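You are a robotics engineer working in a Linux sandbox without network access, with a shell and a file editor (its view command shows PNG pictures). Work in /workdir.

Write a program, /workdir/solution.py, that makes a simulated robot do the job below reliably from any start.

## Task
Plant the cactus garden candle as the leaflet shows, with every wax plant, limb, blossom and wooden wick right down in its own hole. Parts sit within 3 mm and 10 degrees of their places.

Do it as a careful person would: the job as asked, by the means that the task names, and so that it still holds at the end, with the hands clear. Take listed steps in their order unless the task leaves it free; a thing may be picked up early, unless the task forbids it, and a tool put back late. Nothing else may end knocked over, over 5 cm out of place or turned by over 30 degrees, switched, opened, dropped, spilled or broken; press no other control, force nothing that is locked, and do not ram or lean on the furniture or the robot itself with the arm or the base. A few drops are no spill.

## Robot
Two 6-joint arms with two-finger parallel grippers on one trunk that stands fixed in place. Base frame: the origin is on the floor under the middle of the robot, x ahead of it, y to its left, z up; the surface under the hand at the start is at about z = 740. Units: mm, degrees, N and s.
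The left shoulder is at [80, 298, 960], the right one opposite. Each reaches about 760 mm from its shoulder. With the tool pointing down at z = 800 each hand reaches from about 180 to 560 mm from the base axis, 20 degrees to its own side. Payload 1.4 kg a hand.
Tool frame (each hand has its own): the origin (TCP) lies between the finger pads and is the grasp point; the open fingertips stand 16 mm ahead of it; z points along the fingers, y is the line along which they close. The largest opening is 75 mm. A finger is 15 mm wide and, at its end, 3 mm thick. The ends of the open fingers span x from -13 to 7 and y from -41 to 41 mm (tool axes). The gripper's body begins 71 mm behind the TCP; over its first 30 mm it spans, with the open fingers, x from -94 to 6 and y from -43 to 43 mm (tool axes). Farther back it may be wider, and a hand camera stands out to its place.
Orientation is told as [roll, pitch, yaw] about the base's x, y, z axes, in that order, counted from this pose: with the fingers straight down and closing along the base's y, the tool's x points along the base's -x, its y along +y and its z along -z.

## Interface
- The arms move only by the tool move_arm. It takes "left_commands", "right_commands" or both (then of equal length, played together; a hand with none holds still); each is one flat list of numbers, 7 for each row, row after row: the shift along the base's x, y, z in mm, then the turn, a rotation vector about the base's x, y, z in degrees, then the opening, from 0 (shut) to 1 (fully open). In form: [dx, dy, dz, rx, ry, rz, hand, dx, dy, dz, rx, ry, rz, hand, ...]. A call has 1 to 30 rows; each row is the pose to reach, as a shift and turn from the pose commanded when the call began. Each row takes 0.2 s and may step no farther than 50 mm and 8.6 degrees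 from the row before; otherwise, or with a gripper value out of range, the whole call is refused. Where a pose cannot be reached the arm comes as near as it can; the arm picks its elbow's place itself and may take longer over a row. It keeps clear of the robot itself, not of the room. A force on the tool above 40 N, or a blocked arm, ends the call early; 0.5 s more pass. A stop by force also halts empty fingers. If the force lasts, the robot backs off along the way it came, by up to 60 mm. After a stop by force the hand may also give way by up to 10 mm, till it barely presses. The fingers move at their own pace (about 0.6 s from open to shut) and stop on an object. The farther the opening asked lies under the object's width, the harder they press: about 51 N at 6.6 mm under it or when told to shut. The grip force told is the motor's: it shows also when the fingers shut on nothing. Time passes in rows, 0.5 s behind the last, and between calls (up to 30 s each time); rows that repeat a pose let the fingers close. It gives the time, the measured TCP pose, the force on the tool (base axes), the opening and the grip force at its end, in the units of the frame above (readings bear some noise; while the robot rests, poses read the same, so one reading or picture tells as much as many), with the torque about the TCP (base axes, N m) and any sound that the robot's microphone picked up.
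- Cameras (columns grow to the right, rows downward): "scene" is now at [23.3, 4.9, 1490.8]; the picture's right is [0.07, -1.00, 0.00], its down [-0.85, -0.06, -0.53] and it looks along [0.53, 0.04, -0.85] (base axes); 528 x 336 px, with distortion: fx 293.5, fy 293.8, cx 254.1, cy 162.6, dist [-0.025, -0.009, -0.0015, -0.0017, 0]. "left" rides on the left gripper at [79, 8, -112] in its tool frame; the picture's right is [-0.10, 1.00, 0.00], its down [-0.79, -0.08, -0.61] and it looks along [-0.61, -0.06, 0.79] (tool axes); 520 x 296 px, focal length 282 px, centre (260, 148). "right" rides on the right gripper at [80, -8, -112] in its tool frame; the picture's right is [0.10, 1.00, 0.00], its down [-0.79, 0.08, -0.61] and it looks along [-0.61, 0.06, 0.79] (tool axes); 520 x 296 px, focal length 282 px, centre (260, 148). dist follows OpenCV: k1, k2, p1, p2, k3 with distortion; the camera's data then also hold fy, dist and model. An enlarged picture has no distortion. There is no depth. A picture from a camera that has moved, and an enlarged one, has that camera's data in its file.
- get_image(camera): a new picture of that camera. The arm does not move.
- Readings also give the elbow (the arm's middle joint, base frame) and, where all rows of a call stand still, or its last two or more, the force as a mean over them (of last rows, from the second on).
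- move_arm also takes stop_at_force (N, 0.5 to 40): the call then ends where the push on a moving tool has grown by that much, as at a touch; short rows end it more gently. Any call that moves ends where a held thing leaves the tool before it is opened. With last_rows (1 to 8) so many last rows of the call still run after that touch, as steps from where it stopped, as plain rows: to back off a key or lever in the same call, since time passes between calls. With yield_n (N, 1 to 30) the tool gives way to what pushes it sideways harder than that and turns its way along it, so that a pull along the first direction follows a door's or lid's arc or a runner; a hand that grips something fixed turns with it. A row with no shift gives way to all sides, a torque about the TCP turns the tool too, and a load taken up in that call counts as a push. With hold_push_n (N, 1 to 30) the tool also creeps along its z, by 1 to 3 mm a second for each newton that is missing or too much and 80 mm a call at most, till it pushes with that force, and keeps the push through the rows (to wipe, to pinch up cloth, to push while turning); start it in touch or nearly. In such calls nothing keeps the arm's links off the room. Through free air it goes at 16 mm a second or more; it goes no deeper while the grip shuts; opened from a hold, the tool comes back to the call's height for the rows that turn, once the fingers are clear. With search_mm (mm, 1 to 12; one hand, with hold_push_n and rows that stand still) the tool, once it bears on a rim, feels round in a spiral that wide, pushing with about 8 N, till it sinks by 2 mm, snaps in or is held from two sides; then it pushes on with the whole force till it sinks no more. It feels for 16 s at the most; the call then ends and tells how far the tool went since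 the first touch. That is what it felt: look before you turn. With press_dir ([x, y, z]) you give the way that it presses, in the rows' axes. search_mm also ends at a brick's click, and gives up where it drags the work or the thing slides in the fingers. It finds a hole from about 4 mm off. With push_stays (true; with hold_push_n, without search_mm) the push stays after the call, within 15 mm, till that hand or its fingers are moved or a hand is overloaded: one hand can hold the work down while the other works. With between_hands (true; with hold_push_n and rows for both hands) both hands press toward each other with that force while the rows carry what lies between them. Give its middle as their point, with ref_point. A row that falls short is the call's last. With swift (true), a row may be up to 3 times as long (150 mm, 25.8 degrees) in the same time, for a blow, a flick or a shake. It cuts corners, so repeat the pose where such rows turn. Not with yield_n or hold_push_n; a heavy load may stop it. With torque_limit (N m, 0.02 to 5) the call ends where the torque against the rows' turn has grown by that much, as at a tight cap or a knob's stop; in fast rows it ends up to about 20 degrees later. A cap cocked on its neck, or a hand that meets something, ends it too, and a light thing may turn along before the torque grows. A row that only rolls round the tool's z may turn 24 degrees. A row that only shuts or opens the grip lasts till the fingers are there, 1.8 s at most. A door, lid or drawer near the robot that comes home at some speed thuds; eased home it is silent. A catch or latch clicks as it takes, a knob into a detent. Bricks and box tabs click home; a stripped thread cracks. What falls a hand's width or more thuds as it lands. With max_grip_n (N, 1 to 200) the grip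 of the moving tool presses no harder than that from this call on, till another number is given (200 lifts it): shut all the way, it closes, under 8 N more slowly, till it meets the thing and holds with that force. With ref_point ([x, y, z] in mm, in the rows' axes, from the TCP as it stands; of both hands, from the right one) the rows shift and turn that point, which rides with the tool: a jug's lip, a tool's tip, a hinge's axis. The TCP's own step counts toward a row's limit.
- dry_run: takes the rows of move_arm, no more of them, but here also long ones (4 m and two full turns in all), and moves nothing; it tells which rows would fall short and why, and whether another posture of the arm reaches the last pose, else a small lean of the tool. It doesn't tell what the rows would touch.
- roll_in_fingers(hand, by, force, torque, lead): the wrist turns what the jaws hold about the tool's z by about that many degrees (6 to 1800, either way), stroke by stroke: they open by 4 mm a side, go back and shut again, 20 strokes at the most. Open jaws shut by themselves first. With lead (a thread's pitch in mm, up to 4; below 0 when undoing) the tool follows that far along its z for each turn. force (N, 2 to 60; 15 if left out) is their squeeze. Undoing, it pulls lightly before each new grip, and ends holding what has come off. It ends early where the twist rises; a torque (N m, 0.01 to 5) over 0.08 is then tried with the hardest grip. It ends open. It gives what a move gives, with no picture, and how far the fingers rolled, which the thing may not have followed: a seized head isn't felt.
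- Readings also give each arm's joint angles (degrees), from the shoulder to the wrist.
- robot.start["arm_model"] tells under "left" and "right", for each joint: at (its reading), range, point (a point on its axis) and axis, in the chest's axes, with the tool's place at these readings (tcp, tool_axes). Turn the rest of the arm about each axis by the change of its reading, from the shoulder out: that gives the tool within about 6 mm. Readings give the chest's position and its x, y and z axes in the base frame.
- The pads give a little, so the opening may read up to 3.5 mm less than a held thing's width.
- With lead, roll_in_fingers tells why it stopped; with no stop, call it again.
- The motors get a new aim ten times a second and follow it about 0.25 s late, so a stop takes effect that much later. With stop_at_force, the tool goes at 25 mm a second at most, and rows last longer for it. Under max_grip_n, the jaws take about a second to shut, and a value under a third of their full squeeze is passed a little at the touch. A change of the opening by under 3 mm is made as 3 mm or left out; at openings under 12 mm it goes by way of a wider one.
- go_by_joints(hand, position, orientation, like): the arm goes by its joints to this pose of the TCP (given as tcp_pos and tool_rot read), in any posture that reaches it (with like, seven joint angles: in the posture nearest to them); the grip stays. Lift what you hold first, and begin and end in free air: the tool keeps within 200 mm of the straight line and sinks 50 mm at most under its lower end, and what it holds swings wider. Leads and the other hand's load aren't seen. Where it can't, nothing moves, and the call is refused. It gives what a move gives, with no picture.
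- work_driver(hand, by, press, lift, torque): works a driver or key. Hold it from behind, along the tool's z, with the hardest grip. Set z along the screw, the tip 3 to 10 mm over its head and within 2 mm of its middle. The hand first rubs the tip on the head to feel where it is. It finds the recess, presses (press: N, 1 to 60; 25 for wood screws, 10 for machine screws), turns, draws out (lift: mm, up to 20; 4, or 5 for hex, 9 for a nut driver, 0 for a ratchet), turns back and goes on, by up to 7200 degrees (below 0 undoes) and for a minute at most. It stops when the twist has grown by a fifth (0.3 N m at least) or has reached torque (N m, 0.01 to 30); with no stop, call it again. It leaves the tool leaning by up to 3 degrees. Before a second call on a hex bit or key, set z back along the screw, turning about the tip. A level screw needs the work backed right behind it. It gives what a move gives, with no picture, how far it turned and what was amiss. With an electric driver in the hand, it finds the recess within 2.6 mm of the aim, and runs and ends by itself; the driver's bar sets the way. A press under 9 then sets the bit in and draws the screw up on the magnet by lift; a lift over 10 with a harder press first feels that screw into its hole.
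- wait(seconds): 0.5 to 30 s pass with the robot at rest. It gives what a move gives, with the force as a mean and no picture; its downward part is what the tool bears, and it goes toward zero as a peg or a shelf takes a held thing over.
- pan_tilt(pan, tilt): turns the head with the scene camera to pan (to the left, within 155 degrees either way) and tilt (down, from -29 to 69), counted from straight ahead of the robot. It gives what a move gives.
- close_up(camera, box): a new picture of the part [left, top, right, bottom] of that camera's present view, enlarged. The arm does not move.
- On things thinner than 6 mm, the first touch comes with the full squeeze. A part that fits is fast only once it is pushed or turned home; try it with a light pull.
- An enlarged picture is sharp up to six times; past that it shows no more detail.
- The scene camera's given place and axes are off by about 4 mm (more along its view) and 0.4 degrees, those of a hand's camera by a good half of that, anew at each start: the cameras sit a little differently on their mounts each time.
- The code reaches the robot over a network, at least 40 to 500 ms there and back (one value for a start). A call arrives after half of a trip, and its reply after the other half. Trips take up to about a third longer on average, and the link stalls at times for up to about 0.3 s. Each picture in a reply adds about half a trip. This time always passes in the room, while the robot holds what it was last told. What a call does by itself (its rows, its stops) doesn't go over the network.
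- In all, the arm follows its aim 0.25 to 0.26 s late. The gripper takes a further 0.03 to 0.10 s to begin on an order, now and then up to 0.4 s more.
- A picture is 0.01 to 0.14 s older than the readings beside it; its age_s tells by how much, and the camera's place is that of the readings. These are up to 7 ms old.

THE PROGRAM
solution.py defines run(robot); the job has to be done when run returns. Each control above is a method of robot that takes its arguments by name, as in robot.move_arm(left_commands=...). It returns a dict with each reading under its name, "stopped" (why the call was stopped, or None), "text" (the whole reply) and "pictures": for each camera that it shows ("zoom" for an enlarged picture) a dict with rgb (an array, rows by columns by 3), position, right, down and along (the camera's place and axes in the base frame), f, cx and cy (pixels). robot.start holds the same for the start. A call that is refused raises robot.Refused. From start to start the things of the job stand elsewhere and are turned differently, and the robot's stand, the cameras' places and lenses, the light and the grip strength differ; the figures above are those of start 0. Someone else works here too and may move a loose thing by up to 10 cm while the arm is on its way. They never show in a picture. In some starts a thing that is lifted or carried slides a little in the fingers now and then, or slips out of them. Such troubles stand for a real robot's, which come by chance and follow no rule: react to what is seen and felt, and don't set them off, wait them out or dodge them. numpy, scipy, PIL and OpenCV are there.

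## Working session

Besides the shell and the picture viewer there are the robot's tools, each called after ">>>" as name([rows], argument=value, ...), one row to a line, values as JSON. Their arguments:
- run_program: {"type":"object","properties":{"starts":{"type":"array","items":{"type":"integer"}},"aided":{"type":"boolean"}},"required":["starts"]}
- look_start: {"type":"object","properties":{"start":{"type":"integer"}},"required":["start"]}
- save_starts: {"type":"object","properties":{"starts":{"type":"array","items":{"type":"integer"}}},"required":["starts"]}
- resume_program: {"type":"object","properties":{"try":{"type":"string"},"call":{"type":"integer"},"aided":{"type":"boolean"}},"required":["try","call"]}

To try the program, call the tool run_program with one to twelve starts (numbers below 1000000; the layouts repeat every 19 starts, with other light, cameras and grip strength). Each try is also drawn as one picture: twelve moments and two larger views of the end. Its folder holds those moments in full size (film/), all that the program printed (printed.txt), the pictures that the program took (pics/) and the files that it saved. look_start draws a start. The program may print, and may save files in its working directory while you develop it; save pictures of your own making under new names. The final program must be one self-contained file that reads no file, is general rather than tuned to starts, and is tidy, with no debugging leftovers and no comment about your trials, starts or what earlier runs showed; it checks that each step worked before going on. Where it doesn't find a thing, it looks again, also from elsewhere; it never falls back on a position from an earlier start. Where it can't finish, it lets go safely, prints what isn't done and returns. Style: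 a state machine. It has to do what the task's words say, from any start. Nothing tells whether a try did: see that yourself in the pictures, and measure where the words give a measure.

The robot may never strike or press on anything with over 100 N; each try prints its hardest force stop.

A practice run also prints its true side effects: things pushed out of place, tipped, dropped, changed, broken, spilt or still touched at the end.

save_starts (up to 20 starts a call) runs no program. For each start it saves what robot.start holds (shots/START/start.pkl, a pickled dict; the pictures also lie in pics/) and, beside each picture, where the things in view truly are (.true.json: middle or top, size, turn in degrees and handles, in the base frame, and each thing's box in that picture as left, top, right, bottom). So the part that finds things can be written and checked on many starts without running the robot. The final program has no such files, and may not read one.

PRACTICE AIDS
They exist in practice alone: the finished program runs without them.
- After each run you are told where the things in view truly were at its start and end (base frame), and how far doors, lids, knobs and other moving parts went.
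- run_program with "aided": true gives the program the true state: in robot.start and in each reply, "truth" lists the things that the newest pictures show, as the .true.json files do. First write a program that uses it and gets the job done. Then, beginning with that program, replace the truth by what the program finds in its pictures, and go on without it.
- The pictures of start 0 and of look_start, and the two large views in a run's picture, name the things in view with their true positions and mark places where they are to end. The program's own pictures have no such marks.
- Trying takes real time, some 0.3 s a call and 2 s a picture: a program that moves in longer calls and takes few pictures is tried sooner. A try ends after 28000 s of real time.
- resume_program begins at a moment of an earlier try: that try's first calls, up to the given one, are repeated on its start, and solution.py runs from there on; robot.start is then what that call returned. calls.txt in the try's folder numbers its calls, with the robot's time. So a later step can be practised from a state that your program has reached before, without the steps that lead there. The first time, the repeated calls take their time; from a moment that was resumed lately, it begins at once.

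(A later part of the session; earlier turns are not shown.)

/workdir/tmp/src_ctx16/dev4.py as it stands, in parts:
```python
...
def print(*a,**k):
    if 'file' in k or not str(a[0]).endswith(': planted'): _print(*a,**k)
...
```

```bash
cd /workdir; cat src/35_fit.py; cat tmp/f.py
```

```text
# ------------------------------------------------- finding a part's outline
SWELL = 0.4


def disc(radius):
    offsets = np.arange(-int(radius), int(radius) + 1)
    return (np.hypot(offsets, offsets[:, None]) <= radius + 0.3).astype(np.uint8)


def morph(mask, operation, radius):
    return cv2.morphologyEx(mask.astype(np.uint8), operation, disc(radius)) > 0


def filled(mask, area):
    """A mask without its holes of up to so many pixels."""
    _, labels, stats, _ = cv2.connectedComponentsWithStats((~mask).astype(np.uint8), connectivity=4)
    return mask | (stats[:, cv2.CC_STAT_AREA] <= area)[labels]


def detail(view, scale):
    """The strength of fine edges."""
    grey = np.log(view.rgb.mean(2).astype(np.float32) + 12)
    sigma = max(0.15 * scale, 0.7)
    fine = np.abs(cv2.GaussianBlur(grey, (0, 0), sigma) - cv2.GaussianBlur(grey, (0, 0), 2.2 * sigma))
    return cv2.GaussianBlur(fine, (0, 0), 1.5 * sigma)


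def segment(view, colour, scale, leeway):
    """The pixels of a colour, and those that are of no part's colour. White stands out by its creases alone."""
    if colour == "white":
        fine = detail(view, scale)
        pale = (np.abs(view.chroma - BOARD_CHROMA) < 0.2) & (view.rgb.max(2) > 0.3 * np.percentile(view.rgb, 80))
        creases = pale & (fine > 2.4 * np.percentile(fine, 30) + 0.003)
        leaves = filled(morph(creases, cv2.MORPH_CLOSE, 0.5 * scale), 25 * scale ** 2)
        inside = morph(morph(leaves, cv2.MORPH_OPEN, 2 * scale + 2.5), cv2.MORPH_ERODE, max(0.55 * scale, 2))
    else:
        off = off_colour(view.chroma, colour)
        pure, faded = ((off < share * view.plain) & (off <= view.nearest + leeway) for share in (1, 2))
        pure &= off < 0.5
        faded &= (view.chroma.real < -0.1) & (distance_to(pure) < 4 * scale) & (colour in ("green", "teal"))
        inside = filled(pure | faded, 20 * scale ** 2)
    if colour == "brown":
        inside = morph(morph(inside, cv2.MORPH_OPEN, 1), cv2.MORPH_DILATE, 1 + scale / 6)
    return inside, ~inside & (view.plain < view.nearest + leeway) & (view.rgb.max(2) > 28)


def silhouette(view, body, grow=0.0):
    """The pixels that a body covers if it is grown by some millimetres."""
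    mask = np.zeros(view.size[::-1], np.uint8)
    for solid, pose in body:
        X = apply(pose, solid.corners)
        depth = (X - view.eye) @ view.pose[:3, 2]
        if depth.max() > 20:
            ahead, behind = depth > 15, depth <= 15
            share = (depth[ahead, None] - 15) / (depth[ahead, None] - depth[behind])
            cuts = X[ahead, None] + share[..., None] * (X[behind] - X[ahead, None])
            uv = view.project(np.vstack([X[ahead], cuts.reshape(-1, 3)])) - 0.5
            hull = cv2.convexHull((16 * uv.clip(-20000, 20000)).astype(np.int32))
            cv2.fillConvexPoly(mask, hull, 1, shift=4)
            if grow:
                cv2.polylines(mask, [hull], True, 1, int(min(2 * grow * view.f / max(depth.mean(), 100), 200)) + 1, shift=4)
    return mask > 0


def sample(image, uv):
    return cv2.remap(image, uv[None].astype(np.float32) - 0.5, None, cv2.INTER_LINEAR, borderMode=cv2.BORDER_REPLICATE)[0]


def distance_to(mask):
    return np.minimum(cv2.distanceTransform((~mask).astype(np.uint8), cv2.DIST_L2, 5), 1000)


def bridged(mask, radius):
    """A mask with those of its notches filled that a disc does not get into."""
    return distance_to(distance_to(mask) > radius) > radius


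def slopes_of(image, blur):
    image = cv2.GaussianBlur(image.astype(np.float32), (0, 0), blur)
    return (cv2.Sobel(image, -1, 1, 0) + 1j * cv2.Sobel(image, -1, 0, 1)) / 8


def slide(view, solid, poses, covered, least, dark=False, reach=6):
    """Slides the bare outline of a small solid, in each of some poses, over the edges in a picture.

    It gives the pose, moved across the view, in which the outline lies best, or None if that is in doubt.
    """
    middle = solid.corners.mean(0)
    scale = view.scale(apply(poses[0], middle))
    blur, pad = max(0.2 * scale, 0.8), int(reach * scale)
    field = scale * slopes_of(np.log(view.rgb + 12.0), blur)
    field, power, grain = (-field.mean(2), 1, 0.06) if dark else ((field ** 2).mean(2), 2, 0.01)
    field = np.pad(field / (np.abs(field) + grain) * ~silhouette(view, view.robot, 1), pad)
    shifts, scores = np.mgrid[-pad:pad + 1, -pad:pad + 1].reshape(2, -1).T[:, ::-1], []
    pixels = np.concatenate([view.project(apply(pose, middle)) + shifts for pose in poses])
    for pose in poses:
        normals = slopes_of(silhouette(view, [(solid, pose)]), blur)
        rim = np.abs(normals) > 0.8 * np.abs(normals).max()
        bare = np.argwhere(rim & ~covered(pose))
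        windows = (field[row:row + 2 * pad + 1, col:col + 2 * pad + 1] * np.exp(-1j * power * np.angle(normals[row, col]))
                   for row, col in bare)
        score = sum(windows, np.zeros((2 * pad + 1,) * 2)).real.ravel() / max(len(bare), 0.6 * rim.sum(), 1)
        scores.append(score - 0.108 * (shifts ** 2).sum(1) / pad ** 2 - 0.003 * min(apart(pose, poses[0])[1], 24))
    scores = np.concatenate(scores)
    rival = scores[np.linalg.norm(pixels - pixels[scores.argmax()], axis=1) > 2.5 * scale].max()
    k, best = divmod(scores.argmax(), len(shifts))
    return shifted(poses[k], view.pose[:3, :2] @ shifts[best] / scale) if scores.max() > max(rival + 0.08, least) else None


def find_hole(view, size, seat, body):
    """The shift in the picture, in mm, from where a hole beside a body was expected to where it is, or None."""
    sine = unit(view.eye - seat[:3, 3])[2]
    a, b = np.array(size) / 2 + np.interp(sine, (0.35, 0.6), (CHAMFER, 0.2))
    mouth = turned((-0.3, a), (-0.1, a)) if a == b else block((-b, b), (-a, a), (-0.3, -0.1))
    found = slide(view, mouth, [seat], lambda _: silhouette(view, body), 0.65, dark=True) if sine > 0.15 else None
    return None if found is None else (found - seat)[:3, 3] @ view.pose[:3, :2]


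def swung(pose, about, turns):
    """A pose turned about a point by each of some rotation vectors in degrees."""
    return [frame(R, about - R @ about) @ pose for R in map(rotation, np.radians(turns))]


def find_peg(view, kind, pose):
    """The pixel of the middle of a part's peg, which may have swung about the part's middle, or None."""
    (peg, *rest), middle = SOLIDS[kind], apply(pose, MIDDLES[kind])
    way = unit(view.eye - middle)
    if not rest or abs(way @ pose[:3, 2]) > 0.45 or hidden(apply(pose, [PEG_MIDDLE]), view.eye)[0]:
        return None
    poses = swung(pose, middle, np.outer((0, -12, 12, -24, 24) if SIZES[kind] < 70 else (0,), way))
    robot = silhouette(view, view.robot, 0.5)
    found = slide(view, peg, poses, lambda pose: robot | silhouette(view, [(solid, pose) for solid in rest], 0.5), 0.27)
    return None if found is None else view.project(apply(found, PEG_MIDDLE))


def find_sole(view, X, pose):
    """The pose of a rosette near X whose smooth underside faces the eye, or None. Without a pose it lies on its head."""
    if pose is None:
        headings = axis_turn(2, np.arange(0, 360, 20))[:, 0]
        on_head = frame(axis_turn(0, 180), X + MIDDLES["pale rosette"])
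        poses = swung(on_head, X, np.vstack([0 * UP, 22 * headings, 45 * headings]))
    else:
        poses = swung(pose, X, 12 * np.vstack([0 * UP, CROSS[[0, 1, 3, 4]]]) @ pose[:3, :3].T)
    poses = [pose for pose in poses if unit(X - view.eye) @ pose[:3, 2] > 0.35]
    robot, peg = silhouette(view, view.robot, 0.5), SOLIDS["pale rosette"][0]
    return slide(view, SOLE, poses, lambda pose: robot | silhouette(view, [(peg, pose)], 1), 0.4, reach=12) if poses else None


class Sight:
    """What a picture tells of a part: pixels that are `inside` it, pixels that are `outside`, and neither.

    Among `cluttered` pixels other things may have the part's colour. `peg` is the pixel of its peg's middle.
    """

    def __init__(self, view, inside, outside, cluttered=False, peg=None):
        self.view, self.inside, self.outside, self.peg = view, inside, outside, peg
        depth = np.where(outside, distance_to(~outside) - 0.5, 0.5 - distance_to(outside))
        smooth = cv2.GaussianBlur(depth, (0, 0), 2)
        self.fields = np.dstack([cv2.GaussianBlur(depth, (0, 0), 0.7), cv2.Sobel(smooth, -1, 1, 0),
                                 cv2.Sobel(smooth, -1, 0, 1), distance_to(inside)])
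        self.rim = np.argwhere(inside & ~morph(inside, cv2.MORPH_ERODE, 1) & ~np.asarray(cluttered))[:, ::-1] + 0.5


class Outline:
    """The outline of some solids in a sight, moved by some millimetres in the picture.

    Its comparisons give places on it, the ways in the picture that mend them, their
    misses in millimetres, the misses that are to be expected, and the lengths that they stand for.
    """

    def __init__(self, sight, solids, pose, shift):
        self.sight, self.pose, self.shift, view = sight, pose, shift, sight.view
        ends, strays, self.firsts = [], [], []
        for solid in solids:
            X = apply(pose, solid.corners)
            order = cv2.convexHull(view.project(X).astype(np.float32), returnPoints=False)[:, 0]
            pairs = np.stack([order, np.roll(order, -1)], 1)
            self.firsts.append(sum(map(len, ends)))
            ends.append(X[pairs])
            strays.append(solid.stray[pairs].mean(1))
        self.ends, self.scale = np.vstack(ends), view.scale(pose[:3, 3])
        self.strays = np.concatenate(strays) + 0.7 / self.scale
        uv = view.project(self.ends) + shift * self.scale
        self.starts, self.steps = uv[:, 0], uv[:, 1] - uv[:, 0] + 1e-9
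        self.normals = unit(self.steps[:, ::-1] * [1, -1])

    def beyond(self, pixels):
        """How far pixels lie beyond each edge, and beyond each solid."""
        edges = (pixels @ self.normals.T - (self.normals * self.starts).sum(1)) / self.scale
        return edges, np.maximum.reduceat(edges, self.firsts, axis=1)

    def places(self, edge, share):
        return self.ends[edge, 0] + share[:, None] * (self.ends[edge, 1] - self.ends[edge, 0])

    def against_edges(self):
        """Compares the visible outline with the edge of the outside pixels."""
        view, lengths = self.sight.view, np.linalg.norm(self.steps, axis=1) / self.scale
        at = np.arange(0.6, lengths.sum(), 1.2)
        edge = np.searchsorted(lengths.cumsum(), at)
        share = 1 - (lengths.cumsum()[edge] - at) / lengths[edge]
        X, pixels = self.places(edge, share), self.starts[edge] + share[:, None] * self.steps[edge]
        depth, *slope, _ = sample(self.sight.fields, pixels).T
        outward = unit(np.stack(slope, 1) + 1e-9)
        bordered = sample(self.sight.fields, pixels - depth[:, None] * outward)[:, 3] < 1.5 + 0.25 * self.scale
        seen = (self.beyond(pixels)[1].min(1) > -0.1) & ((pixels > 1) & (pixels < view.size - 1)).all(1)
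        seen[seen] = ~hidden(X[seen], view.eye)
        miss, allowed = depth / self.scale, 0.4 + 1.6 * self.strays[edge]
        self.tally = np.array([seen, seen & bordered & (np.abs(miss) < allowed), seen & (miss > allowed + 0.5)]).sum(1)
        used = seen & ((miss > 0) | (bordered & ((outward * self.normals[edge]).sum(1) > 0.5)))
        return X[used], -outward[used], miss[used], self.strays[edge[used]], 1.2

    def against_rim(self, reach):
        """Compares the outline with those inside pixels near it that it leaves bare."""
        rim, around = self.sight.rim, reach * self.scale
        rim = rim[((rim > self.starts.min(0) - around) & (rim < self.starts.max(0) + around)).all(1)]
        stride = max(int(self.scale), 1, len(rim) // 400)
        rim = rim[::stride]
        edges, solids = self.beyond(rim)
        left = (solids.min(1) > 0) & (solids.min(1) < reach)
        owner = np.searchsorted(self.firsts, np.arange(len(self.ends)), side="right") - 1
        edge = np.where(owner == solids[left].argmin(1)[:, None], edges[left], -np.inf).argmax(1)
        share = ((rim[left] - self.starts[edge]) * self.steps[edge]).sum(1) / (self.steps[edge] ** 2).sum(1)
        return (self.places(edge, share.clip(0, 1)), self.normals[edge], solids[left].min(1), self.strays[edge],
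                stride / self.scale)

    def against_peg(self):
        """Compares the middle of the peg with where it was found."""
        X = apply(self.pose, PEG_MIDDLE)
        miss = (self.sight.peg - self.sight.view.project(X)) / self.scale - self.shift
        self.tally += [15, 15 * (np.linalg.norm(miss) < 1.5), 0]
        return np.array([X, X]), np.eye(2), miss, np.full(2, 0.6), 16.0


class Fit:
    """The pose of some solids that suits the sights best, within `reach` millimetres of a guess.

    The guess holds within `spread`: millimetres along, and degrees about, the axes of the frame `about`.
    Each sight may be shifted by its view's slack, and may show all things a little too thick or too thin.
    `agree` and `clash` are the shares of the outline that lie on a seen edge and on plain background.
    """

    def __init__(self, solids, sights, guess, about, spread, reach):
        slack = np.concatenate([spread] + [[sight.view.slack, sight.view.slack, SWELL] for sight in sights])
        x, local = np.zeros(len(slack)), inverse(about) @ guess
        for blur in reach * np.array([1, 1, 0.7, 0.7, 0.5, 0.5, 0.3, 0.3, 0.2, 0.1, 0.1, 0.05, 0, 0, 0, 0]):
            pivot, tally, spill = about @ twist(x[:6]), np.zeros(3), 0
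            H, g = np.diag(slack ** -2.0), -x / slack ** 2
            for k, sight in enumerate(sights):
                view, own = sight.view, slice(6 + 3 * k, 9 + 3 * k)
                outline = Outline(sight, solids, pivot @ local, x[own][:2])
                edges, rim = outline.against_edges(), outline.against_rim(5 + 1.5 * blur)
                terms = [(edges, edges[2] > 0, -1), (rim, False, 1)]
                terms += [] if sight.peg is None else [(outline.against_peg(), True, 0)]
                tally, spill = tally + outline.tally, spill + rim[4] * (rim[2] > 1 + 2 * rim[3]).sum()
                for (X, way, miss, stray, length), firm, outward in terms:
                    slant = (way * (view.project(X) - view.centre)).sum(1) / view.f
                    push = np.column_stack([way, -slant]) @ view.pose[:3, :3].T
                    J, miss = np.zeros((len(X), len(x))), miss - outward * x[own][2]
                    J[:, :3], J[:, own] = push @ about[:3, :3], np.c_[way, np.full(len(X), outward)]
                    J[:, 3:6] = np.radians(np.cross(X - pivot[:3, 3], push)) @ about[:3, :3]
                    trust = 1 / (1 + (miss / (3 * stray + 0.5 * blur)) ** 2)
                    weight = length / 4 / (stray + 0.1 * blur) ** 2 * np.where(firm, trust, 0.65 * trust ** 2)
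                    H, g = H + J.T @ (J * weight[:, None]), g + J.T @ (miss * weight)
            x = x + np.linalg.solve(H + np.diag(0.02 * H.diagonal() + 0.03), g)
        self.pose, self.shifts = about @ twist(x[:6]) @ local, x[6:].reshape(-1, 3)[:, :2]
        self.slacks = np.sqrt(np.linalg.inv(H).diagonal()[6:]).reshape(-1, 3)[:, :2].max(1)
        self.agree, self.clash, self.spill = np.append(tally[1:], spill / 1.2) / (tally[0] + 10)
        surprise = ((x / slack) ** 2 - 4).clip(0, 25).sum()
        self.merit = self.agree - 2.5 * self.clash - 0.5 * min(self.spill, 0.4) - 0.004 * surprise


def rib_axis(sights, centre, radius):
    """The line through the centre of a ball on which its ribs meet, or None."""
    normals, weights = [], []
    for sight in sights:
        view, scale = sight.view, sight.view.scale(centre)
        grey = np.log(cv2.GaussianBlur(view.rgb[..., 1].astype(np.float32), (0, 0), max(0.2 * scale, 0.8)) + 12)
        doubled = (cv2.Sobel(grey, -1, 1, 0) + 1j * cv2.Sobel(grey, -1, 0, 1)) ** 2
        rows, cols = (index[::int(scale ** 2) + 1] for index in np.nonzero(morph(sight.inside, cv2.MORPH_ERODE, 1.5 * scale)))
        across = np.sqrt(ndimage.gaussian_filter(doubled, 0.6 * scale)[rows, cols]) * scale + 1e-9
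        pixels = np.c_[cols, rows] + 0.5
        rays = view.rays(pixels)
        planes = np.cross(rays, view.rays(pixels + unit(np.c_[-across.imag, across.real])))
        near = view.eye + rays * (rays @ (centre - view.eye))[:, None] - centre
        depth = radius ** 2 - (near ** 2).sum(1)
        hit = depth > 0.2 * radius ** 2
        outward = (near[hit] - rays[hit] * np.sqrt(depth[hit, None])) / radius
        normals.append(unit(planes[hit] - outward * (planes[hit] * outward).sum(1, keepdims=True)))
        weights.append(np.minimum(np.abs(across[hit]), 0.6) ** 2)
    normals, weights, axis = np.vstack(normals), np.concatenate(weights), np.zeros(3)
    for width in (1, 0.7, 0.5, 0.4, 0.3, 0.25, 0.2, 0.2):
        trust = weights / (1 + (normals @ axis / width) ** 2) ** 2
        axis = np.linalg.eigh(normals.T @ (normals * trust[:, None]))[1][:, 0]
    return axis if len(normals) > 10 * radius and trust.sum() > 0.4 * weights.sum() else None


def smooth_sole(kind, sights, pose):
    """Above 0 if the sights are smooth where the part would show its underside, below 0 if they are rough there."""
    votes = []
    for sight in sights:
        view = sight.view
        sole = silhouette(view, [(turned((0, SOLES[kind]), (0.1, SOLES[kind])), pose)])
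        whole = silhouette(view, [(solid, pose) for solid in SOLIDS[kind]]) & sight.inside
        bare = sole & whole & ~silhouette(view, [(SOLIDS[kind][0], pose)], 1.5)
        facing = unit(pose[:3, 3] - view.eye) @ pose[:3, 2]
        if facing > 0.2 and bare.sum() > 50 and (whole & ~sole).sum() > 50:
            fine = detail(view, 2.5 * view.scale(pose[:3, 3]))
            ratio = np.percentile(fine[bare], 80) / (np.percentile(fine[whole & ~sole], 80) + 1e-6)
            votes.append(facing * np.clip(1.6 - 3 * ratio, -1, 1))
    return np.mean(votes or 0)


def upended(pose, centre, axis):
    """The pose turned about a point by the least that lays the part's axis along `axis`."""
    R = Rotation.align_vectors([axis], [pose[:3, 2]])[0].as_matrix()
    return frame(R, centre - R @ centre) @ pose


def fit_part(kind, sights, guess, shift, turn, reach, about=None):
    """The fit of a part that is known within `shift` millimetres and `turn` degrees, about its middle or another frame."""
    def fit(pose, turn, reach):
        spread = np.r_[np.zeros(3) + shift, np.zeros(3) + turn]
        return Fit(SOLIDS[kind], sights, pose, frame(p=apply(pose, MIDDLES[kind])) if about is None else about, spread, reach)

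    best = fit(guess, turn, reach)
    if kind in BALLS and about is None:
        centre = apply(best.pose, BALLS[kind][0] * UP)
        axis = rib_axis(sights, centre, BALLS[kind][1])
        if axis is not None and np.min(turn) > 7:
            best = fit(upended(best.pose, centre, axis * np.sign(axis @ guess[:3, 2])), 1.0, 2)
        elif axis is not None:
            best.merit -= np.clip(np.linalg.norm(np.cross(axis, best.pose[:3, 2])) - 0.15, 0, 0.25)
    if kind in SOLES and about is None:
        best.merit += 0.4 * smooth_sole(kind, sights, best.pose)
    return best


def rest_height(kind, pose):
    """How far a part has to rise so that it rests on the ground, there or a little to one side."""
    X = apply(pose, PART_CLOUDS[kind].points) + 3 * CROSS[:, None] * [1, 1, 0]
    return min(np.percentile(ground_at(X) - X[..., 2], 99, axis=1), key=abs)


def guesses(kind, sight, blob, least, count):
    """Poses, unlike each other and above a least height, in which a part covers much of a blob and little else."""
    view, (rows, cols) = sight.view, np.nonzero(blob)
    spot = view.ground([cols.mean(), rows.mean()], BOARD + 15)
    shrink = min(0.6 / view.scale(spot), 1.0)
    slopes = (view.project(spot + np.eye(3)) - view.project(spot)) * shrink
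    corners = [solid.corners - MIDDLES[kind] for solid in SOLIDS[kind]]
    half = int(np.linalg.norm(np.vstack(corners), axis=1).max() * np.linalg.norm(slopes, 2)) + 2
    corner = np.array([cols.min(), rows.min()]) * shrink - 1.4 * half
    size = (np.array([np.ptp(cols), np.ptp(rows)]) * shrink + 2.8 * half + 2).astype(int)
    worth = cv2.GaussianBlur((blob & sight.inside) - np.float32(1.3) * sight.outside, (0, 0), 0.4 / shrink)
    worth = cv2.warpAffine(worth.astype(np.float32), np.c_[shrink * np.eye(2), 0.5 * shrink - 0.5 - corner], tuple(size))
    found = []
    for R in ATTITUDES[SYMMETRY[kind]]:
        shape = np.zeros((2 * half + 1, 2 * half + 1), np.uint8)
        for X in corners:
            cv2.fillConvexPoly(shape, cv2.convexHull((16 * (0.96 * X @ R.T @ slopes + half)).astype(np.int32)), 1, shift=4)
        _, score, _, at = cv2.minMaxLoc(cv2.matchTemplate(worth, shape.astype(np.float32), cv2.TM_CCORR))
        found.append((score * (1.04 if R[2, 2] > 0.99 else 1), (np.add(at, half + 0.5) + corner) / shrink, R))
    poses = []
    for _, uv, R in sorted(found, key=lambda entry: -entry[0]):
        if all(unlike(kind, R, pose[:3, :3]) > 40 for pose in poses):
            heights = max(least, TABLE) + np.arange(0, 100, 2.0)
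            tries = frame(R, view.ground(uv, heights[:, None]) - R @ MIDDLES[kind])
            poses.append(next((pose for pose in tries if rest_height(kind, pose) < 2), tries[-1]))
        if len(poses) == count:
            break
    return poses


def search_part(kind, sights, starts, seats):
    """The best fit of a part that lies near the starting poses, or sits in one of the seats there."""
    def lying(pose, turn, bonus=0.0):
        fit = fit_part(kind, sights, pose, 10, turn, 8)
        rise = rest_height(kind, fit.pose)
        if rise > 4 or bonus and rise > -6:
            fit = fit_part(kind, sights, shifted(fit.pose, rise * UP), np.array([8, 8, 0.1]), turn, 3 + abs(rise) / 2)
        fit.merit += bonus - 0.02 * min(abs(rest_height(kind, fit.pose)), 8)
        return fit

    fits, round_part = [lying(pose, 20) for pose in starts], SYMMETRY[kind] > 2
    best = max(fits, key=lambda fit: fit.merit).pose
    for axis in range(1 if round_part else 3):
        fits.append(lying(best @ frame(p=MIDDLES[kind]) @ frame(axis_turn(axis, 180)) @ frame(p=-MIDDLES[kind]), 20))
    fits.append(lying(max(fits, key=lambda fit: fit.merit).pose, 8, 0.02))
    if round_part:
        fits.append(lying(upended(best, apply(best, MIDDLES[kind]), UP), 0.3, 0.08))
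    middles = apply(np.array(starts + [best]), MIDDLES[kind])
    for seat in seats[cdist(seats[:, :2, 3], middles[:, :2]).min(1) < 30]:
        fits.append(fit_part(kind, sights, seat, 0.3, 1.0, 3))
        fits[-1].merit += 0.08
    return max(fits, key=lambda fit: fit.merit)


# ---------------------------------------------------------------- the leaflet
LEAFLET = [block((-210, 210), (0, 299), (-6, 1))]
INK = [(-196, 181, -87, 167), (-186, 217, -77, 202), (-59, 54, 50, 40), (75, 37, 196, 37), (75, 91, 196, 91),
       (75, 37, 75, 91), (196, 37, 196, 91), (-195, 285, 30, 285), (72, 129, 196, 129), (-60, 250, -60, 264),
       (75, 250, 75, 264), (0, 205, 0, 228), (0, 75, 0, 100)]
PAPER = [(-55, 22, 195, 22), (-190, 232, -80, 228), (60, 285, 200, 285), (75, 106, 196, 106), (-190, 150, -80, 150),
         (67, 20, 67, 110), (-55, 120, 55, 120)]


def find_leaflet(view):
    """The frame of the leaflet, which leans behind the trough, from the larger marks of its print."""
    def poses(rows):
        R = axis_turn(2, rows[..., 2]) @ axis_turn(1, 30) @ np.array([[0, 0, -1], [-1, 0, 0], [0, 1, 0]])
        return frame(R, rows * [1, 1, 0] + [0, 0, TABLE])

    ink, paper = (np.vstack([np.linspace((a, b, 0), (c, d, 0), 7) for a, b, c, d in lines]) for lines in (INK, PAPER))
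    grey = view.rgb.min(2).astype(np.float32)
    dark = 1 - grey / (cv2.morphologyEx(grey, cv2.MORPH_CLOSE, np.ones((25, 25))) + 1)
    best, chance = np.array([160.0, 0, 0]), np.random.default_rng(0)
    for spread, blur in ((180, 3.5), (40, 2.5), (12, 1.5), (4, 1)):
        rows = best + chance.uniform(-1, 1, (3000, 3)) * spread * [0.5, 1, 0.12]
        image = cv2.GaussianBlur(dark, (0, 0), blur)
        shades = [cv2.remap(image, view.project(apply(poses(rows), X)).astype(np.float32) - 0.5, None, cv2.INTER_LINEAR)
                  for X in (ink, paper)]
        scores = np.sqrt(shades[0].clip(0)).mean(1) - np.sqrt(shades[1].clip(0)).mean(1)
        best = rows[scores.argmax()]
    return poses(best) if scores.max() > 0.25 else None
exec(open('tmp/lib.py').read())
def loadfit(run,k):
    F=pickle.load(open(f'runs/{run}/fits/{k:03d}.pkl','rb')); V=[]
    for d in F['views']:
        d=dict(d); d['rgb']=cv2.imdecode(d['rgb'],1); v=asview(d); v.robot=list(zip(ROBOT_SOLIDS,v.robot_poses)); V.append(v)
    r=Room.__new__(Room); r.parts=[Part(*e) for e in KIT]; r.hands=[]; r.leaflet=[(LEAFLET[0],F['leaflet'])]
    for p,e in zip(r.parts,F['parts']): p.pose=e[2]
    return F,V,r,r.parts[F['part']]
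def show(run,k,n=300,extra=None,rad=None):
    F,V,r,p=loadfit(run,k); ims=[]
    for v,s in zip(V,F['shifts']):
        X=apply(F['after'],MIDDLES[p.kind]); sight=r.sight(v,p,p.middle())
        im=draw(v,[]); im=tint(v,sight,im) if TINT else im
        v.pose=shifted(v.pose,-v.pose[:3,:2]@s)
        im=draw(v,[(s_,F['after']) for s_ in SOLIDS[p.kind]],(0,255,255),im)
        im=crop(im,v,X,rad or SIZES[p.kind]/2+6,n); cv2.putText(im,'%d %s'%(k,str(v.hand)[0]),(3,14),0,0.5,(0,0,255),1); ims.append(im)
    return ims
TINT=True
if __name__=='__main__':
    ims=[]
    for a in sys.argv[2:]:
        if a=='-': TINT=False
        else: ims+=show(sys.argv[1],int(a))
    c=min(len(ims),4); ims+=[np.zeros_like(ims[0])]*(-len(ims)%c)
    cv2.imwrite('tmp/o.png',np.vstack([np.hstack(ims[i:i+c]) for i in range(0,len(ims),c)]))
```

```bash
cd /workdir; export OMP_NUM_THREADS=1; sed -n 8,30p runs/068_start139/trace.txt | cut -c1-200; grep -n "white" runs/068_start139/trace.txt | cut -c1-200 | head -8; python tmp/f.py 068_start139 71 72; cat tmp/lib.py | head -80; cat tmp/a8.py; ls runs/068_start139/pics | wc -l;  ls runs/068_start139/pics | head
```

```text
   identify green [-122. -245.  761.] [('green arm', array([-128.9, -242.8,  757.1]), array([-0., -0.,  1.]), np.float64(1.03))]
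   identify green [-169. -182.  761.] [('green arm', array([-177.1, -180. ,  757.1]), array([0., 0., 1.]), np.float64(1.0))]
   identify teal [-18. 337. 761.] [('teal small barrel', array([-24.8, 331.9, 757. ]), array([-0., -0.,  1.]), np.float64(1.03))]
   identify lime [  73. -206.  761.] [('lime large pad', array([  40.6, -200.7,  762.9]), array([-0.02,  0.02,  1.  ]), np.float64(0.97))]
   identify lime [-41. 280. 761.] [('lime small pad', array([-55.3, 275.1, 763. ]), array([ 0.02, -0.  ,  1.  ]), np.float64(1.02))]
   identify lime [-41. 203. 761.] [('lime small pad', array([-55.1, 200. , 762.9]), array([0.01, 0.  , 1.  ]), np.float64(1.02))]
   identify purple [  95. -379.  761.] [('purple leafy rosette', array([  90.6, -378. ,  757.1]), array([ 0., -0.,  1.]), np.float64(1.05))]
   identify red [-124.  142.  761.] [('red rose', array([-127.1,  139.9,  757.1]), array([0., 0., 1.]), np.float64(1.02))]
   identify blue [-129.  378.  761.] [('blue plump rosette', array([-125.5,  376.8,  755.9]), array([-0.61,  0.2 ,  0.77]), np.float64(0.94))]
   identify pink [-103.  376.  761.] [('pink blossom', array([-103.4,  377. ,  761.2]), array([ 0.01,  0.01, -1.  ]), np.float64(1.14))]
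   identify yellow [-119. -113.  761.] [('yellow blossom', array([-117.5, -114.3,  757. ]), array([-0.,  0.,  1.]), np.float64(0.81))]
   identify orange [-108. -292.  761.] [('orange blossom', array([-108.4, -292.2,  757. ]), array([0., 0., 1.]), np.float64(0.85))]
   identify white [-80. -22. 761.] [('white pale rosette', array([104.8, -40.5, 757. ]), array([-0.,  0.,  1.]), np.float64(0.67))]
   identify brown [-150. -275.  773.] [('brown wick', array([-150. , -274.9,  762.9]), array([-0., -0.,  1.]), np.float64(1.0))]
   identify brown [-150. -350.  773.] [('brown wick', array([-150.2, -350. ,  762.8]), array([ 0.01, -0.  ,  1.  ]), np.float64(1.0))]
choose @259 t259 cpu65 
pick @259 t259 cpu66 green large barrel left cost 0.0 lean 30 w 50 at [ 40. 200. 763.] tilt 0
    l creep [-1.8 -0.2 -0.9] gap  F [-1.4, -0.6, 0.1]
   refit#0 green large barrel True agree 0.72 clash 0.00 spill 0.00 moved [-0.   0.3  0.1] [ 0.3 -0.5 -0.1] l(2.0)[2.3 1.2] s(1.0)[0.4 0.1]
    l creep [-0.8 -0.6 -1.5] gap  F [-1.4, -0.4, 0.2]
    l creep [ 0.7 -0.8  0. ] gap  F [-1.6, -1.0, -0.1]
    closed left 46.2 17.0
    withdraw True 25
20:   identify white [-80. -22. 761.] [('white pale rosette', array([104.8, -40.5, 757. ]), array([-0.,  0.,  1.]), np.float64(0.67))]
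410:   identify white [105. -40. 763.] []
411:   identify white [-80. -22. 761.] [('white pale rosette', array([-32. , 151.9, 757. ]), array([-0.,  0.,  1.]), np.float64(0.82))]
413:pick @1003 t1300 cpu128 white pale rosette left cost 5.6 lean 53 w 31 at [-32. 152. 757.] tilt 0
415:   refit#71 white pale rosette False FAR agree 0.00 clash 0.17 spill 0.00 moved [-3.1 21.9  2.9] [ 1.4  0.5 -0.5] l(2.0)[0. 0.] r(0.6)[0.1 1. ] s(1.0)[-2.5  2. ]
420:   identify white [-32. 152. 763.] []
421:   identify white [-81. -22. 761.] [('white pale rosette', array([-31.2, 150.4, 758.2]), array([-0.18, -0.16,  0.97]), np.float64(0.71))]
423:pick @1051 t1356 cpu134 white pale rosette left cost 5.4 lean 38 w 31 at [-33. 152. 757.] tilt 0
import pickle,time,sys,glob,re
sys.path.insert(0,'/workdir')
for f in sorted(glob.glob('/workdir/src/[0-9]*.py')): exec(compile(open(f).read(),f,'exec'))
from mont import mont,scatter
np.set_printoptions(precision=2,suppress=True,linewidth=190)
def asview(d):
    v=View.__new__(View); v.cast=0j; v.__dict__.update(d); return v
def loadlog(run):
    L=pickle.load(open(f'/workdir/runs/{run}/log.pkl','rb'))
    for l in L:
        if isinstance(l,dict) and l.get('v'): l['v']=asview(l['v'])
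    return L
def rectify(v,F,xr,yr,s=8,grid=5):
    """picture of the plane z=0 of frame F; x right, y up"""
    xs=np.arange(xr[0],xr[1],1/s); ys=np.arange(yr[1],yr[0],-1/s)
    X=np.stack([*np.meshgrid(xs,ys),np.zeros((len(ys),len(xs)))],-1)
    uv=v.project(apply(F,X.reshape(-1,3))).reshape(len(ys),len(xs),2).astype(np.float32)-0.5
    im=cv2.remap(np.ascontiguousarray(v.rgb[...,::-1]),uv,None,cv2.INTER_CUBIC)
    im=(255*(im/255.)**0.7).astype(np.uint8); o=im.copy()
    for x in range(int(np.ceil(xr[0]/grid))*grid,int(xr[1]),grid):
        c=int((x-xr[0])*s); cv2.line(o,(c,0),(c,len(ys)),(255,0,0),1); cv2.putText(im,str(x),(c+1,10),0,0.35,(0,0,200),1); cv2.putText(o,str(x),(c+1,10),0,0.35,(0,0,200),1)
    for y in range(int(np.ceil(yr[0]/grid))*grid,int(yr[1]),grid):
        r=int((yr[1]-y)*s); cv2.line(o,(0,r),(len(xs),r),(255,0,0),1); cv2.putText(im,str(y),(0,r-1),0,0.35,(0,0,200),1); cv2.putText(o,str(y),(0,r-1),0,0.35,(0,0,200),1)
    return cv2.addWeighted(im,0.7,o,0.3,0)
def draw(v,bodies,col=(0,255,255),im=None,gamma=0.7):
    if im is None: im=np.ascontiguousarray((255*(v.rgb[...,::-1]/255.)**gamma).astype(np.uint8))
    for s,T in bodies:
        uv=v.project(apply(T,s.corners))-0.5
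        cv2.polylines(im,[cv2.convexHull((np.clip(uv,-3000,3000)*16).astype(np.int32))],True,col,1,cv2.LINE_AA,4)
    return im
KIND={'large barrel cactus':('large barrel','green'),'small barrel cactus':('small barrel','teal'),'tall cactus trunk':('trunk','green'),'large cactus pad':('large pad','lime'),'small cactus pad':('small pad','lime'),'wooden wick':('wick','brown'),'cactus arm':('arm','green'),
 'purple rosette':('leafy rosette','purple'),'white rosette':('pale rosette','white'),'green rosette':('plump rosette','green'),'blue rosette':('plump rosette','blue'),'red rosette':('rose','red'),'pink blossom':('blossom','pink'),'yellow blossom':('blossom','yellow'),'orange blossom':('blossom','orange')}
def tint(v,sight,im):
    im=im.copy(); 
    for m,c in ((sight.inside,(255,0,255)),):
        e=m&~morph(m,cv2.MORPH_ERODE,1); im[e]=c
    u=~sight.inside&~sight.outside; im[u]=(im[u]*0.6+np.array([100,0,0])).astype(np.uint8)
    return im
ROBOT_SOLIDS=[s for h in SIDE for s in LINKS+[b for b,_ in gripper(h,np.eye(4),0)]]
_load=loadlog
def loadlog(run):
    L=_load(run)
    for l in L:
        if isinstance(l,dict) and l.get('v') and hasattr(l['v'],'robot_poses'): l['v'].robot=list(zip(ROBOT_SOLIDS,l['v'].robot_poses))
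    return L
def crop(im,v,X,r,n=300):
    c=v.project(X); s=v.scale(X); k=n/2/(r*s)
    im=cv2.warpAffine(im,np.array([[k,0,n/2-k*c[0]],[0,k,n/2-k*c[1]]]),(n,n),flags=cv2.INTER_LINEAR)
    return np.ascontiguousarray(im[::-1,::-1]) if v.size[0]==520 else im
def fakeroom(L):
    r=Room.__new__(Room); r.parts=[Part(*e) for e in KIT]; r.hands=[]; r.leaflet=[(LEAFLET[0],L[0]['leaflet'])]; r.wary=False; r.terrains={}
    r.link=type('L',(),{})(); r.link.base=L[0]['base']; return r
def groups(L):
    G={}
    for l in L:
        if l['tag']=='part': G.setdefault(tuple(l['X']),[]).append(l)
    return list(G.values())

class FakeRobot:
    class Refused(Exception): pass
    def __init__(s):
        s.start=pickle.load(open(glob.glob('/workdir/shots/*/start.pkl')[0],'rb'))
    def dry_run(s,**k): return dict(text='ok')
def stateroom(run,name='state.pkl'):
    S=pickle.load(open(f'/workdir/runs/{run}/{name}','rb')); r=Room(FakeRobot()); r.wary=False
    r.link.base=S['base']; r.leaflet=[(LEAFLET[0],S['leaflet'])]
    for p,(T,m) in zip(r.parts,S['parts']): p.pose,p.merit=T,m
    for h in r.hands:
        d=S['hands'][h.name]; h.calibration.errors=d['e']; h.calibration.doubt=d['doubt']; h.mount=d['mount']; h.given_mount=d['given']; put(h,PARKING[h.name])
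    return r
def put(h,q):
    h.aim=np.array(q,float); h.link.tools[h.name]=forward(h.name,h.aim)
    if h.part: h.part.pose=h.tool()@h.hold
import os,sys
os.chdir('/workdir/tmp'); os.makedirs('w_start120',exist_ok=True); os.chdir('w_start120')
import glob
for f in sorted(glob.glob('/workdir/src/[0-9]*.py'))+['/workdir/src/dev3.py','/workdir/src/dev4.py']: exec(compile(open(f).read(),f,'exec'))
class R:
    class Refused(Exception): pass
    start={}
job,name=restore(R(),'/workdir/runs/%s/cp/%s.pkl'%tuple(sys.argv[1:3])); job.room.wary=False
st=job.choose(); w=job.way; print(job.part,st.__name__,'cost %.1f'%w.cost,w.hand.name,'lean %.0f'%lean(job.part.pose@w.grasp),'w',w.width,'target',None if w.target is None else w.target[:3,3])
if w.target is not None:
    h=w.hand
    for d,r in ((0,0),(0,12),(0,18),(0,LIFT),(STANDOFF,0)):
        T=shifted(backed(w.target@w.grasp,d),r*UP); q,m=h.solve(T)
        print(d,r,q.round(0),'margin %.1f true %.1f'%(m,backward(h.name,inverse(job.room.link.base)@T)[1]+3))
1888
000_left.json
000_left.png
000_right.json
000_right.png
000_scene.json
000_scene.png
005_scene.json
005_scene.png
006_zoom.json
006_zoom.png
```

View /workdir/tmp/o.png

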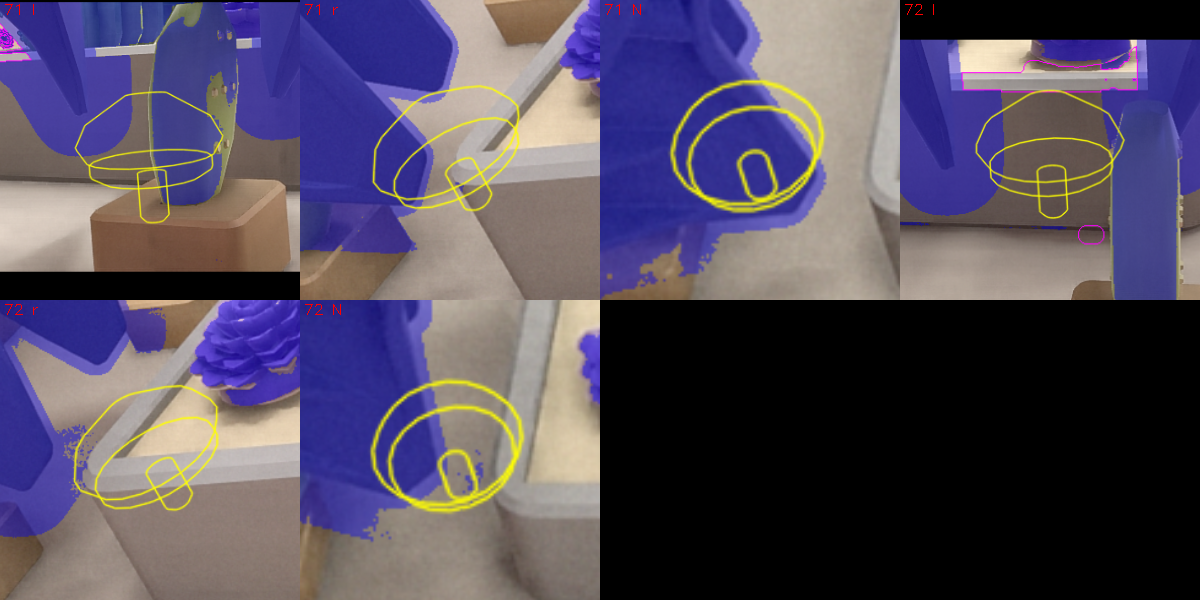

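```bash
cd /workdir; export OMP_NUM_THREADS=1; grep -n "take_stock" runs/068_start139/trace.txt | head -2; sed -n '969,1003p' runs/068_start139/calls.txt | tr '\n' ';'; ls runs/068_start139/cp | sort -n | tr '\n' ' '; ls runs/068_start139/pics/*.png | sed 's/.*\///' | sed -n '495,540p' | tr '\n' ' '; cat runs/068_start139/pics/006_zoom.json
```

```text
3:take_stock @86 t75 cpu2 
47:take_stock @303 t316 cpu67 
969 1263.8 s close_up;970 1267.1 s close_up;971 1267.2 s close_up;972 1267.4 s close_up;973 1268.7 s dry_run;974 1273.3 s move_arm;975 1273.4 s dry_run;976 1278.1 s move_arm;977 1278.2 s get_image;978 1278.4 s close_up;979 1278.5 s get_image;980 1278.7 s close_up;981 1278.9 s close_up;982 1280.3 s dry_run;983 1284.9 s move_arm;984 1285.0 s dry_run;985 1289.6 s move_arm;986 1289.7 s close_up;987 1289.9 s close_up;988 1290.1 s close_up;989 1290.2 s close_up;990 1290.4 s close_up;991 1290.6 s close_up;992 1290.7 s close_up;993 1290.9 s close_up;994 1291.6 s dry_run;995 1295.6 s move_arm;996 1295.9 s dry_run;997 1300.5 s move_arm;998 1300.6 s get_image;999 1300.7 s get_image;1000 1300.9 s close_up;1001 1301.1 s get_image;1002 1301.3 s close_up;1003 1301.5 s close_up;86.pkl 259.pkl 275.pkl 303.pkl 311.pkl 325.pkl 346.pkl 374.pkl 383.pkl 399.pkl 420.pkl 442.pkl 456.pkl 480.pkl 489.pkl 504.pkl 529.pkl 549.pkl 570.pkl 578.pkl 590.pkl 614.pkl 622.pkl 636.pkl 665.pkl 673.pkl 687.pkl 716.pkl 724.pkl 739.pkl 763.pkl 771.pkl 783.pkl 811.pkl 819.pkl 832.pkl 861.pkl 869.pkl 884.pkl 907.pkl 915.pkl 930.pkl 961.pkl 969.pkl 1003.pkl 1013.pkl 1051.pkl 1061.pkl 1099.pkl 1109.pkl 1147.pkl 1157.pkl 1195.pkl 1205.pkl 1244.pkl 1254.pkl 1292.pkl 1302.pkl 1340.pkl 1350.pkl 1389.pkl 1399.pkl 1446.pkl 1466.pkl 1498.pkl 1506.pkl 1518.pkl 1543.pkl 1551.pkl 1565.pkl 1596.pkl 1604.pkl 1616.pkl 1645.pkl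 1653.pkl 1667.pkl 1690.pkl 1698.pkl 1711.pkl 1746.pkl 1754.pkl 1770.pkl 1791.pkl 1818.pkl 1827.pkl 1840.pkl 1871.pkl 1879.pkl 1928.pkl 1949.pkl 1839_zoom.png 1840_zoom.png 1847_left.png 1848_zoom.png 1849_right.png 184_left.png 1857_left.png 1858_zoom.png 1859_right.png 185_zoom.png 1860_zoom.png 1861_zoom.png 1869_left.png 186_right.png 1870_left.png 1871_zoom.png 1872_right.png 1873_zoom.png 1874_zoom.png 187_right.png 1880_zoom.png 1881_right.png 1882_zoom.png 1885_zoom.png 1886_right.png 1887_right.png 1888_zoom.png 188_zoom.png 1895_zoom.png 1896_zoom.png 1897_zoom.png 189_zoom.png 1902_right.png 1903_zoom.png 1909_right.png 1910_zoom.png 1917_left.png 1918_zoom.png 1919_right.png 1920_zoom.png 1923_left.png 1924_left.png 1925_zoom.png 1935_zoom.png 1936_right.png 1937_zoom.png {"position": [29.8, 0.1, 1498.4], "right": [0.0018, -1.0, 0.0], "down": [-0.789, -0.0014, -0.6144], "along": [0.6144, 0.0011, -0.789], "f": 730.7, "cx": 245.8, "cy": 149.4, "age_s": 0.108}
```

```bash
cd /workdir; export OMP_NUM_THREADS=1; P=runs/068_start139/pics; python mont.py tmp/o.png 3 0.8 $P/988_zoom.png $P/989_zoom.png $P/991_zoom.png $P/1001_zoom.png $P/1003_zoom.png $P/1004_zoom.png; ls $P | grep -E "^(98[5-9]|99[0-9]|100[0-5])_.*png" | tr '\n' ' '
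```

```text
1001_right.png 1002_right.png 1003_zoom.png 986_left.png 987_zoom.png 988_zoom.png 994_left.png 995_zoom.png 996_right.png 997_zoom.png 998_zoom.png [ WARN:0@0.017] global loadsave.cpp:275 findDecoder imread_('runs/068_start139/pics/989_zoom.png'): can't open/read file: check file path/integrity
[ WARN:0@0.018] global loadsave.cpp:275 findDecoder imread_('runs/068_start139/pics/991_zoom.png'): can't open/read file: check file path/integrity
[ WARN:0@0.018] global loadsave.cpp:275 findDecoder imread_('runs/068_start139/pics/1001_zoom.png'): can't open/read file: check file path/integrity
[ WARN:0@0.023] global loadsave.cpp:275 findDecoder imread_('runs/068_start139/pics/1004_zoom.png'): can't open/read file: check file path/integrity
Traceback (most recent call last):
  File "/workdir/mont.py", line 23, in <module>
    mont(sys.argv[4:],sys.argv[1],int(sys.argv[2]),float(sys.argv[3]))
    ~~~~^^^^^^^^^^^^^^^^^^^^^^^^^^^^^^^^^^^^^^^^^^^^^^^^^^^^^^^^^^^^^^
  File "/workdir/mont.py", line 4, in mont
    ims=[cv2.resize(i,None,fx=scale,fy=scale,interpolation=cv2.INTER_CUBIC) for i in ims]
         ~~~~~~~~~~^^^^^^^^^^^^^^^^^^^^^^^^^^^^^^^^^^^^^^^^^^^^^^^^^^^^^^^^
cv2.error: OpenCV(4.12.0) /io/opencv/modules/imgproc/src/resize.cpp:4208: error: (-215:Assertion failed) !ssize.empty() in function 'resize'
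```

View /workdir/tmp/o.png

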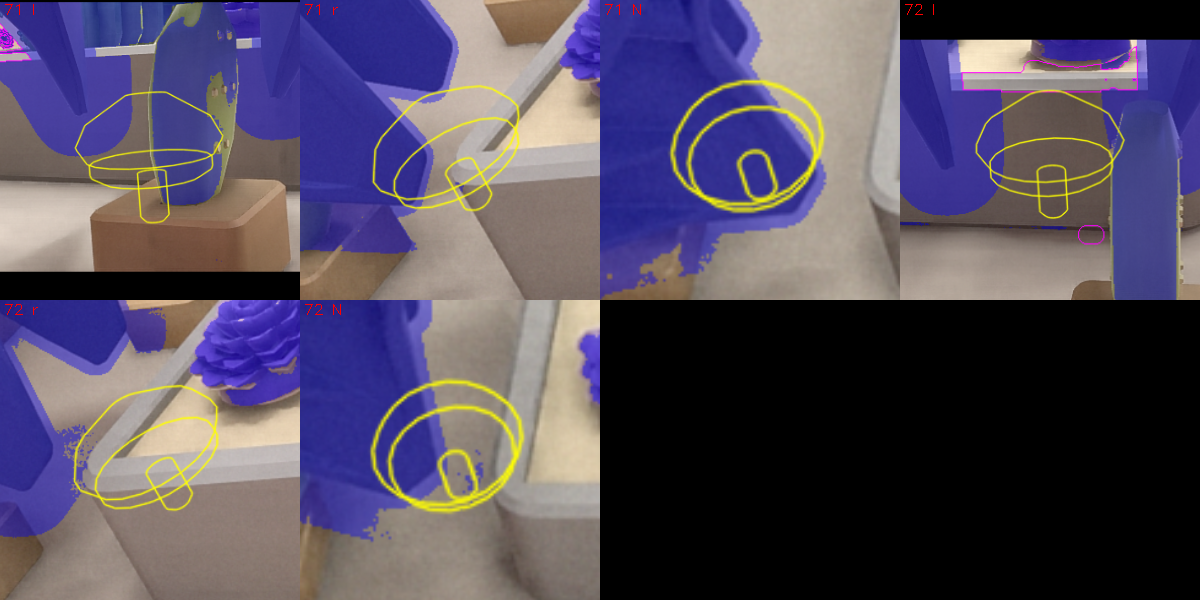

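```bash
cd /workdir; export OMP_NUM_THREADS=1; P=runs/068_start139/pics; python - <<'EOF'
import glob,re,os
calls=[l.split() for l in open('runs/068_start139/calls.txt')]
pc=[int(c[0]) for c in calls if c[-1] in('get_image','close_up')]
pics=sorted((int(os.path.basename(f).split('_')[0]),f) for f in glob.glob('runs/068_start139/pics/*.png'))[3:]
print(len(pc),len(pics))
print([(c,os.path.basename(f)) for c,(k,f) in zip(pc,pics) if 976<c<1004])
EOF
```

```text
941 941
[(977, '1035_left.png'), (978, '1036_zoom.png'), (979, '1037_right.png'), (980, '1038_zoom.png'), (981, '1039_zoom.png'), (986, '1045_zoom.png'), (987, '1046_zoom.png'), (988, '1047_zoom.png'), (989, '1048_zoom.png'), (990, '1049_zoom.png'), (991, '1050_zoom.png'), (992, '1051_zoom.png'), (993, '1052_zoom.png'), (998, '1057_left.png'), (999, '1058_left.png'), (1000, '1059_zoom.png'), (1001, '1060_right.png'), (1002, '1061_zoom.png'), (1003, '1062_zoom.png')]
```

```bash
cd /workdir; export OMP_NUM_THREADS=1; P=runs/068_start139/pics; python mont.py tmp/o.png 3 0.85 $P/1046_zoom.png $P/1047_zoom.png $P/1048_zoom.png $P/1059_zoom.png $P/1061_zoom.png $P/1062_zoom.png
```

```text
(no output)
```

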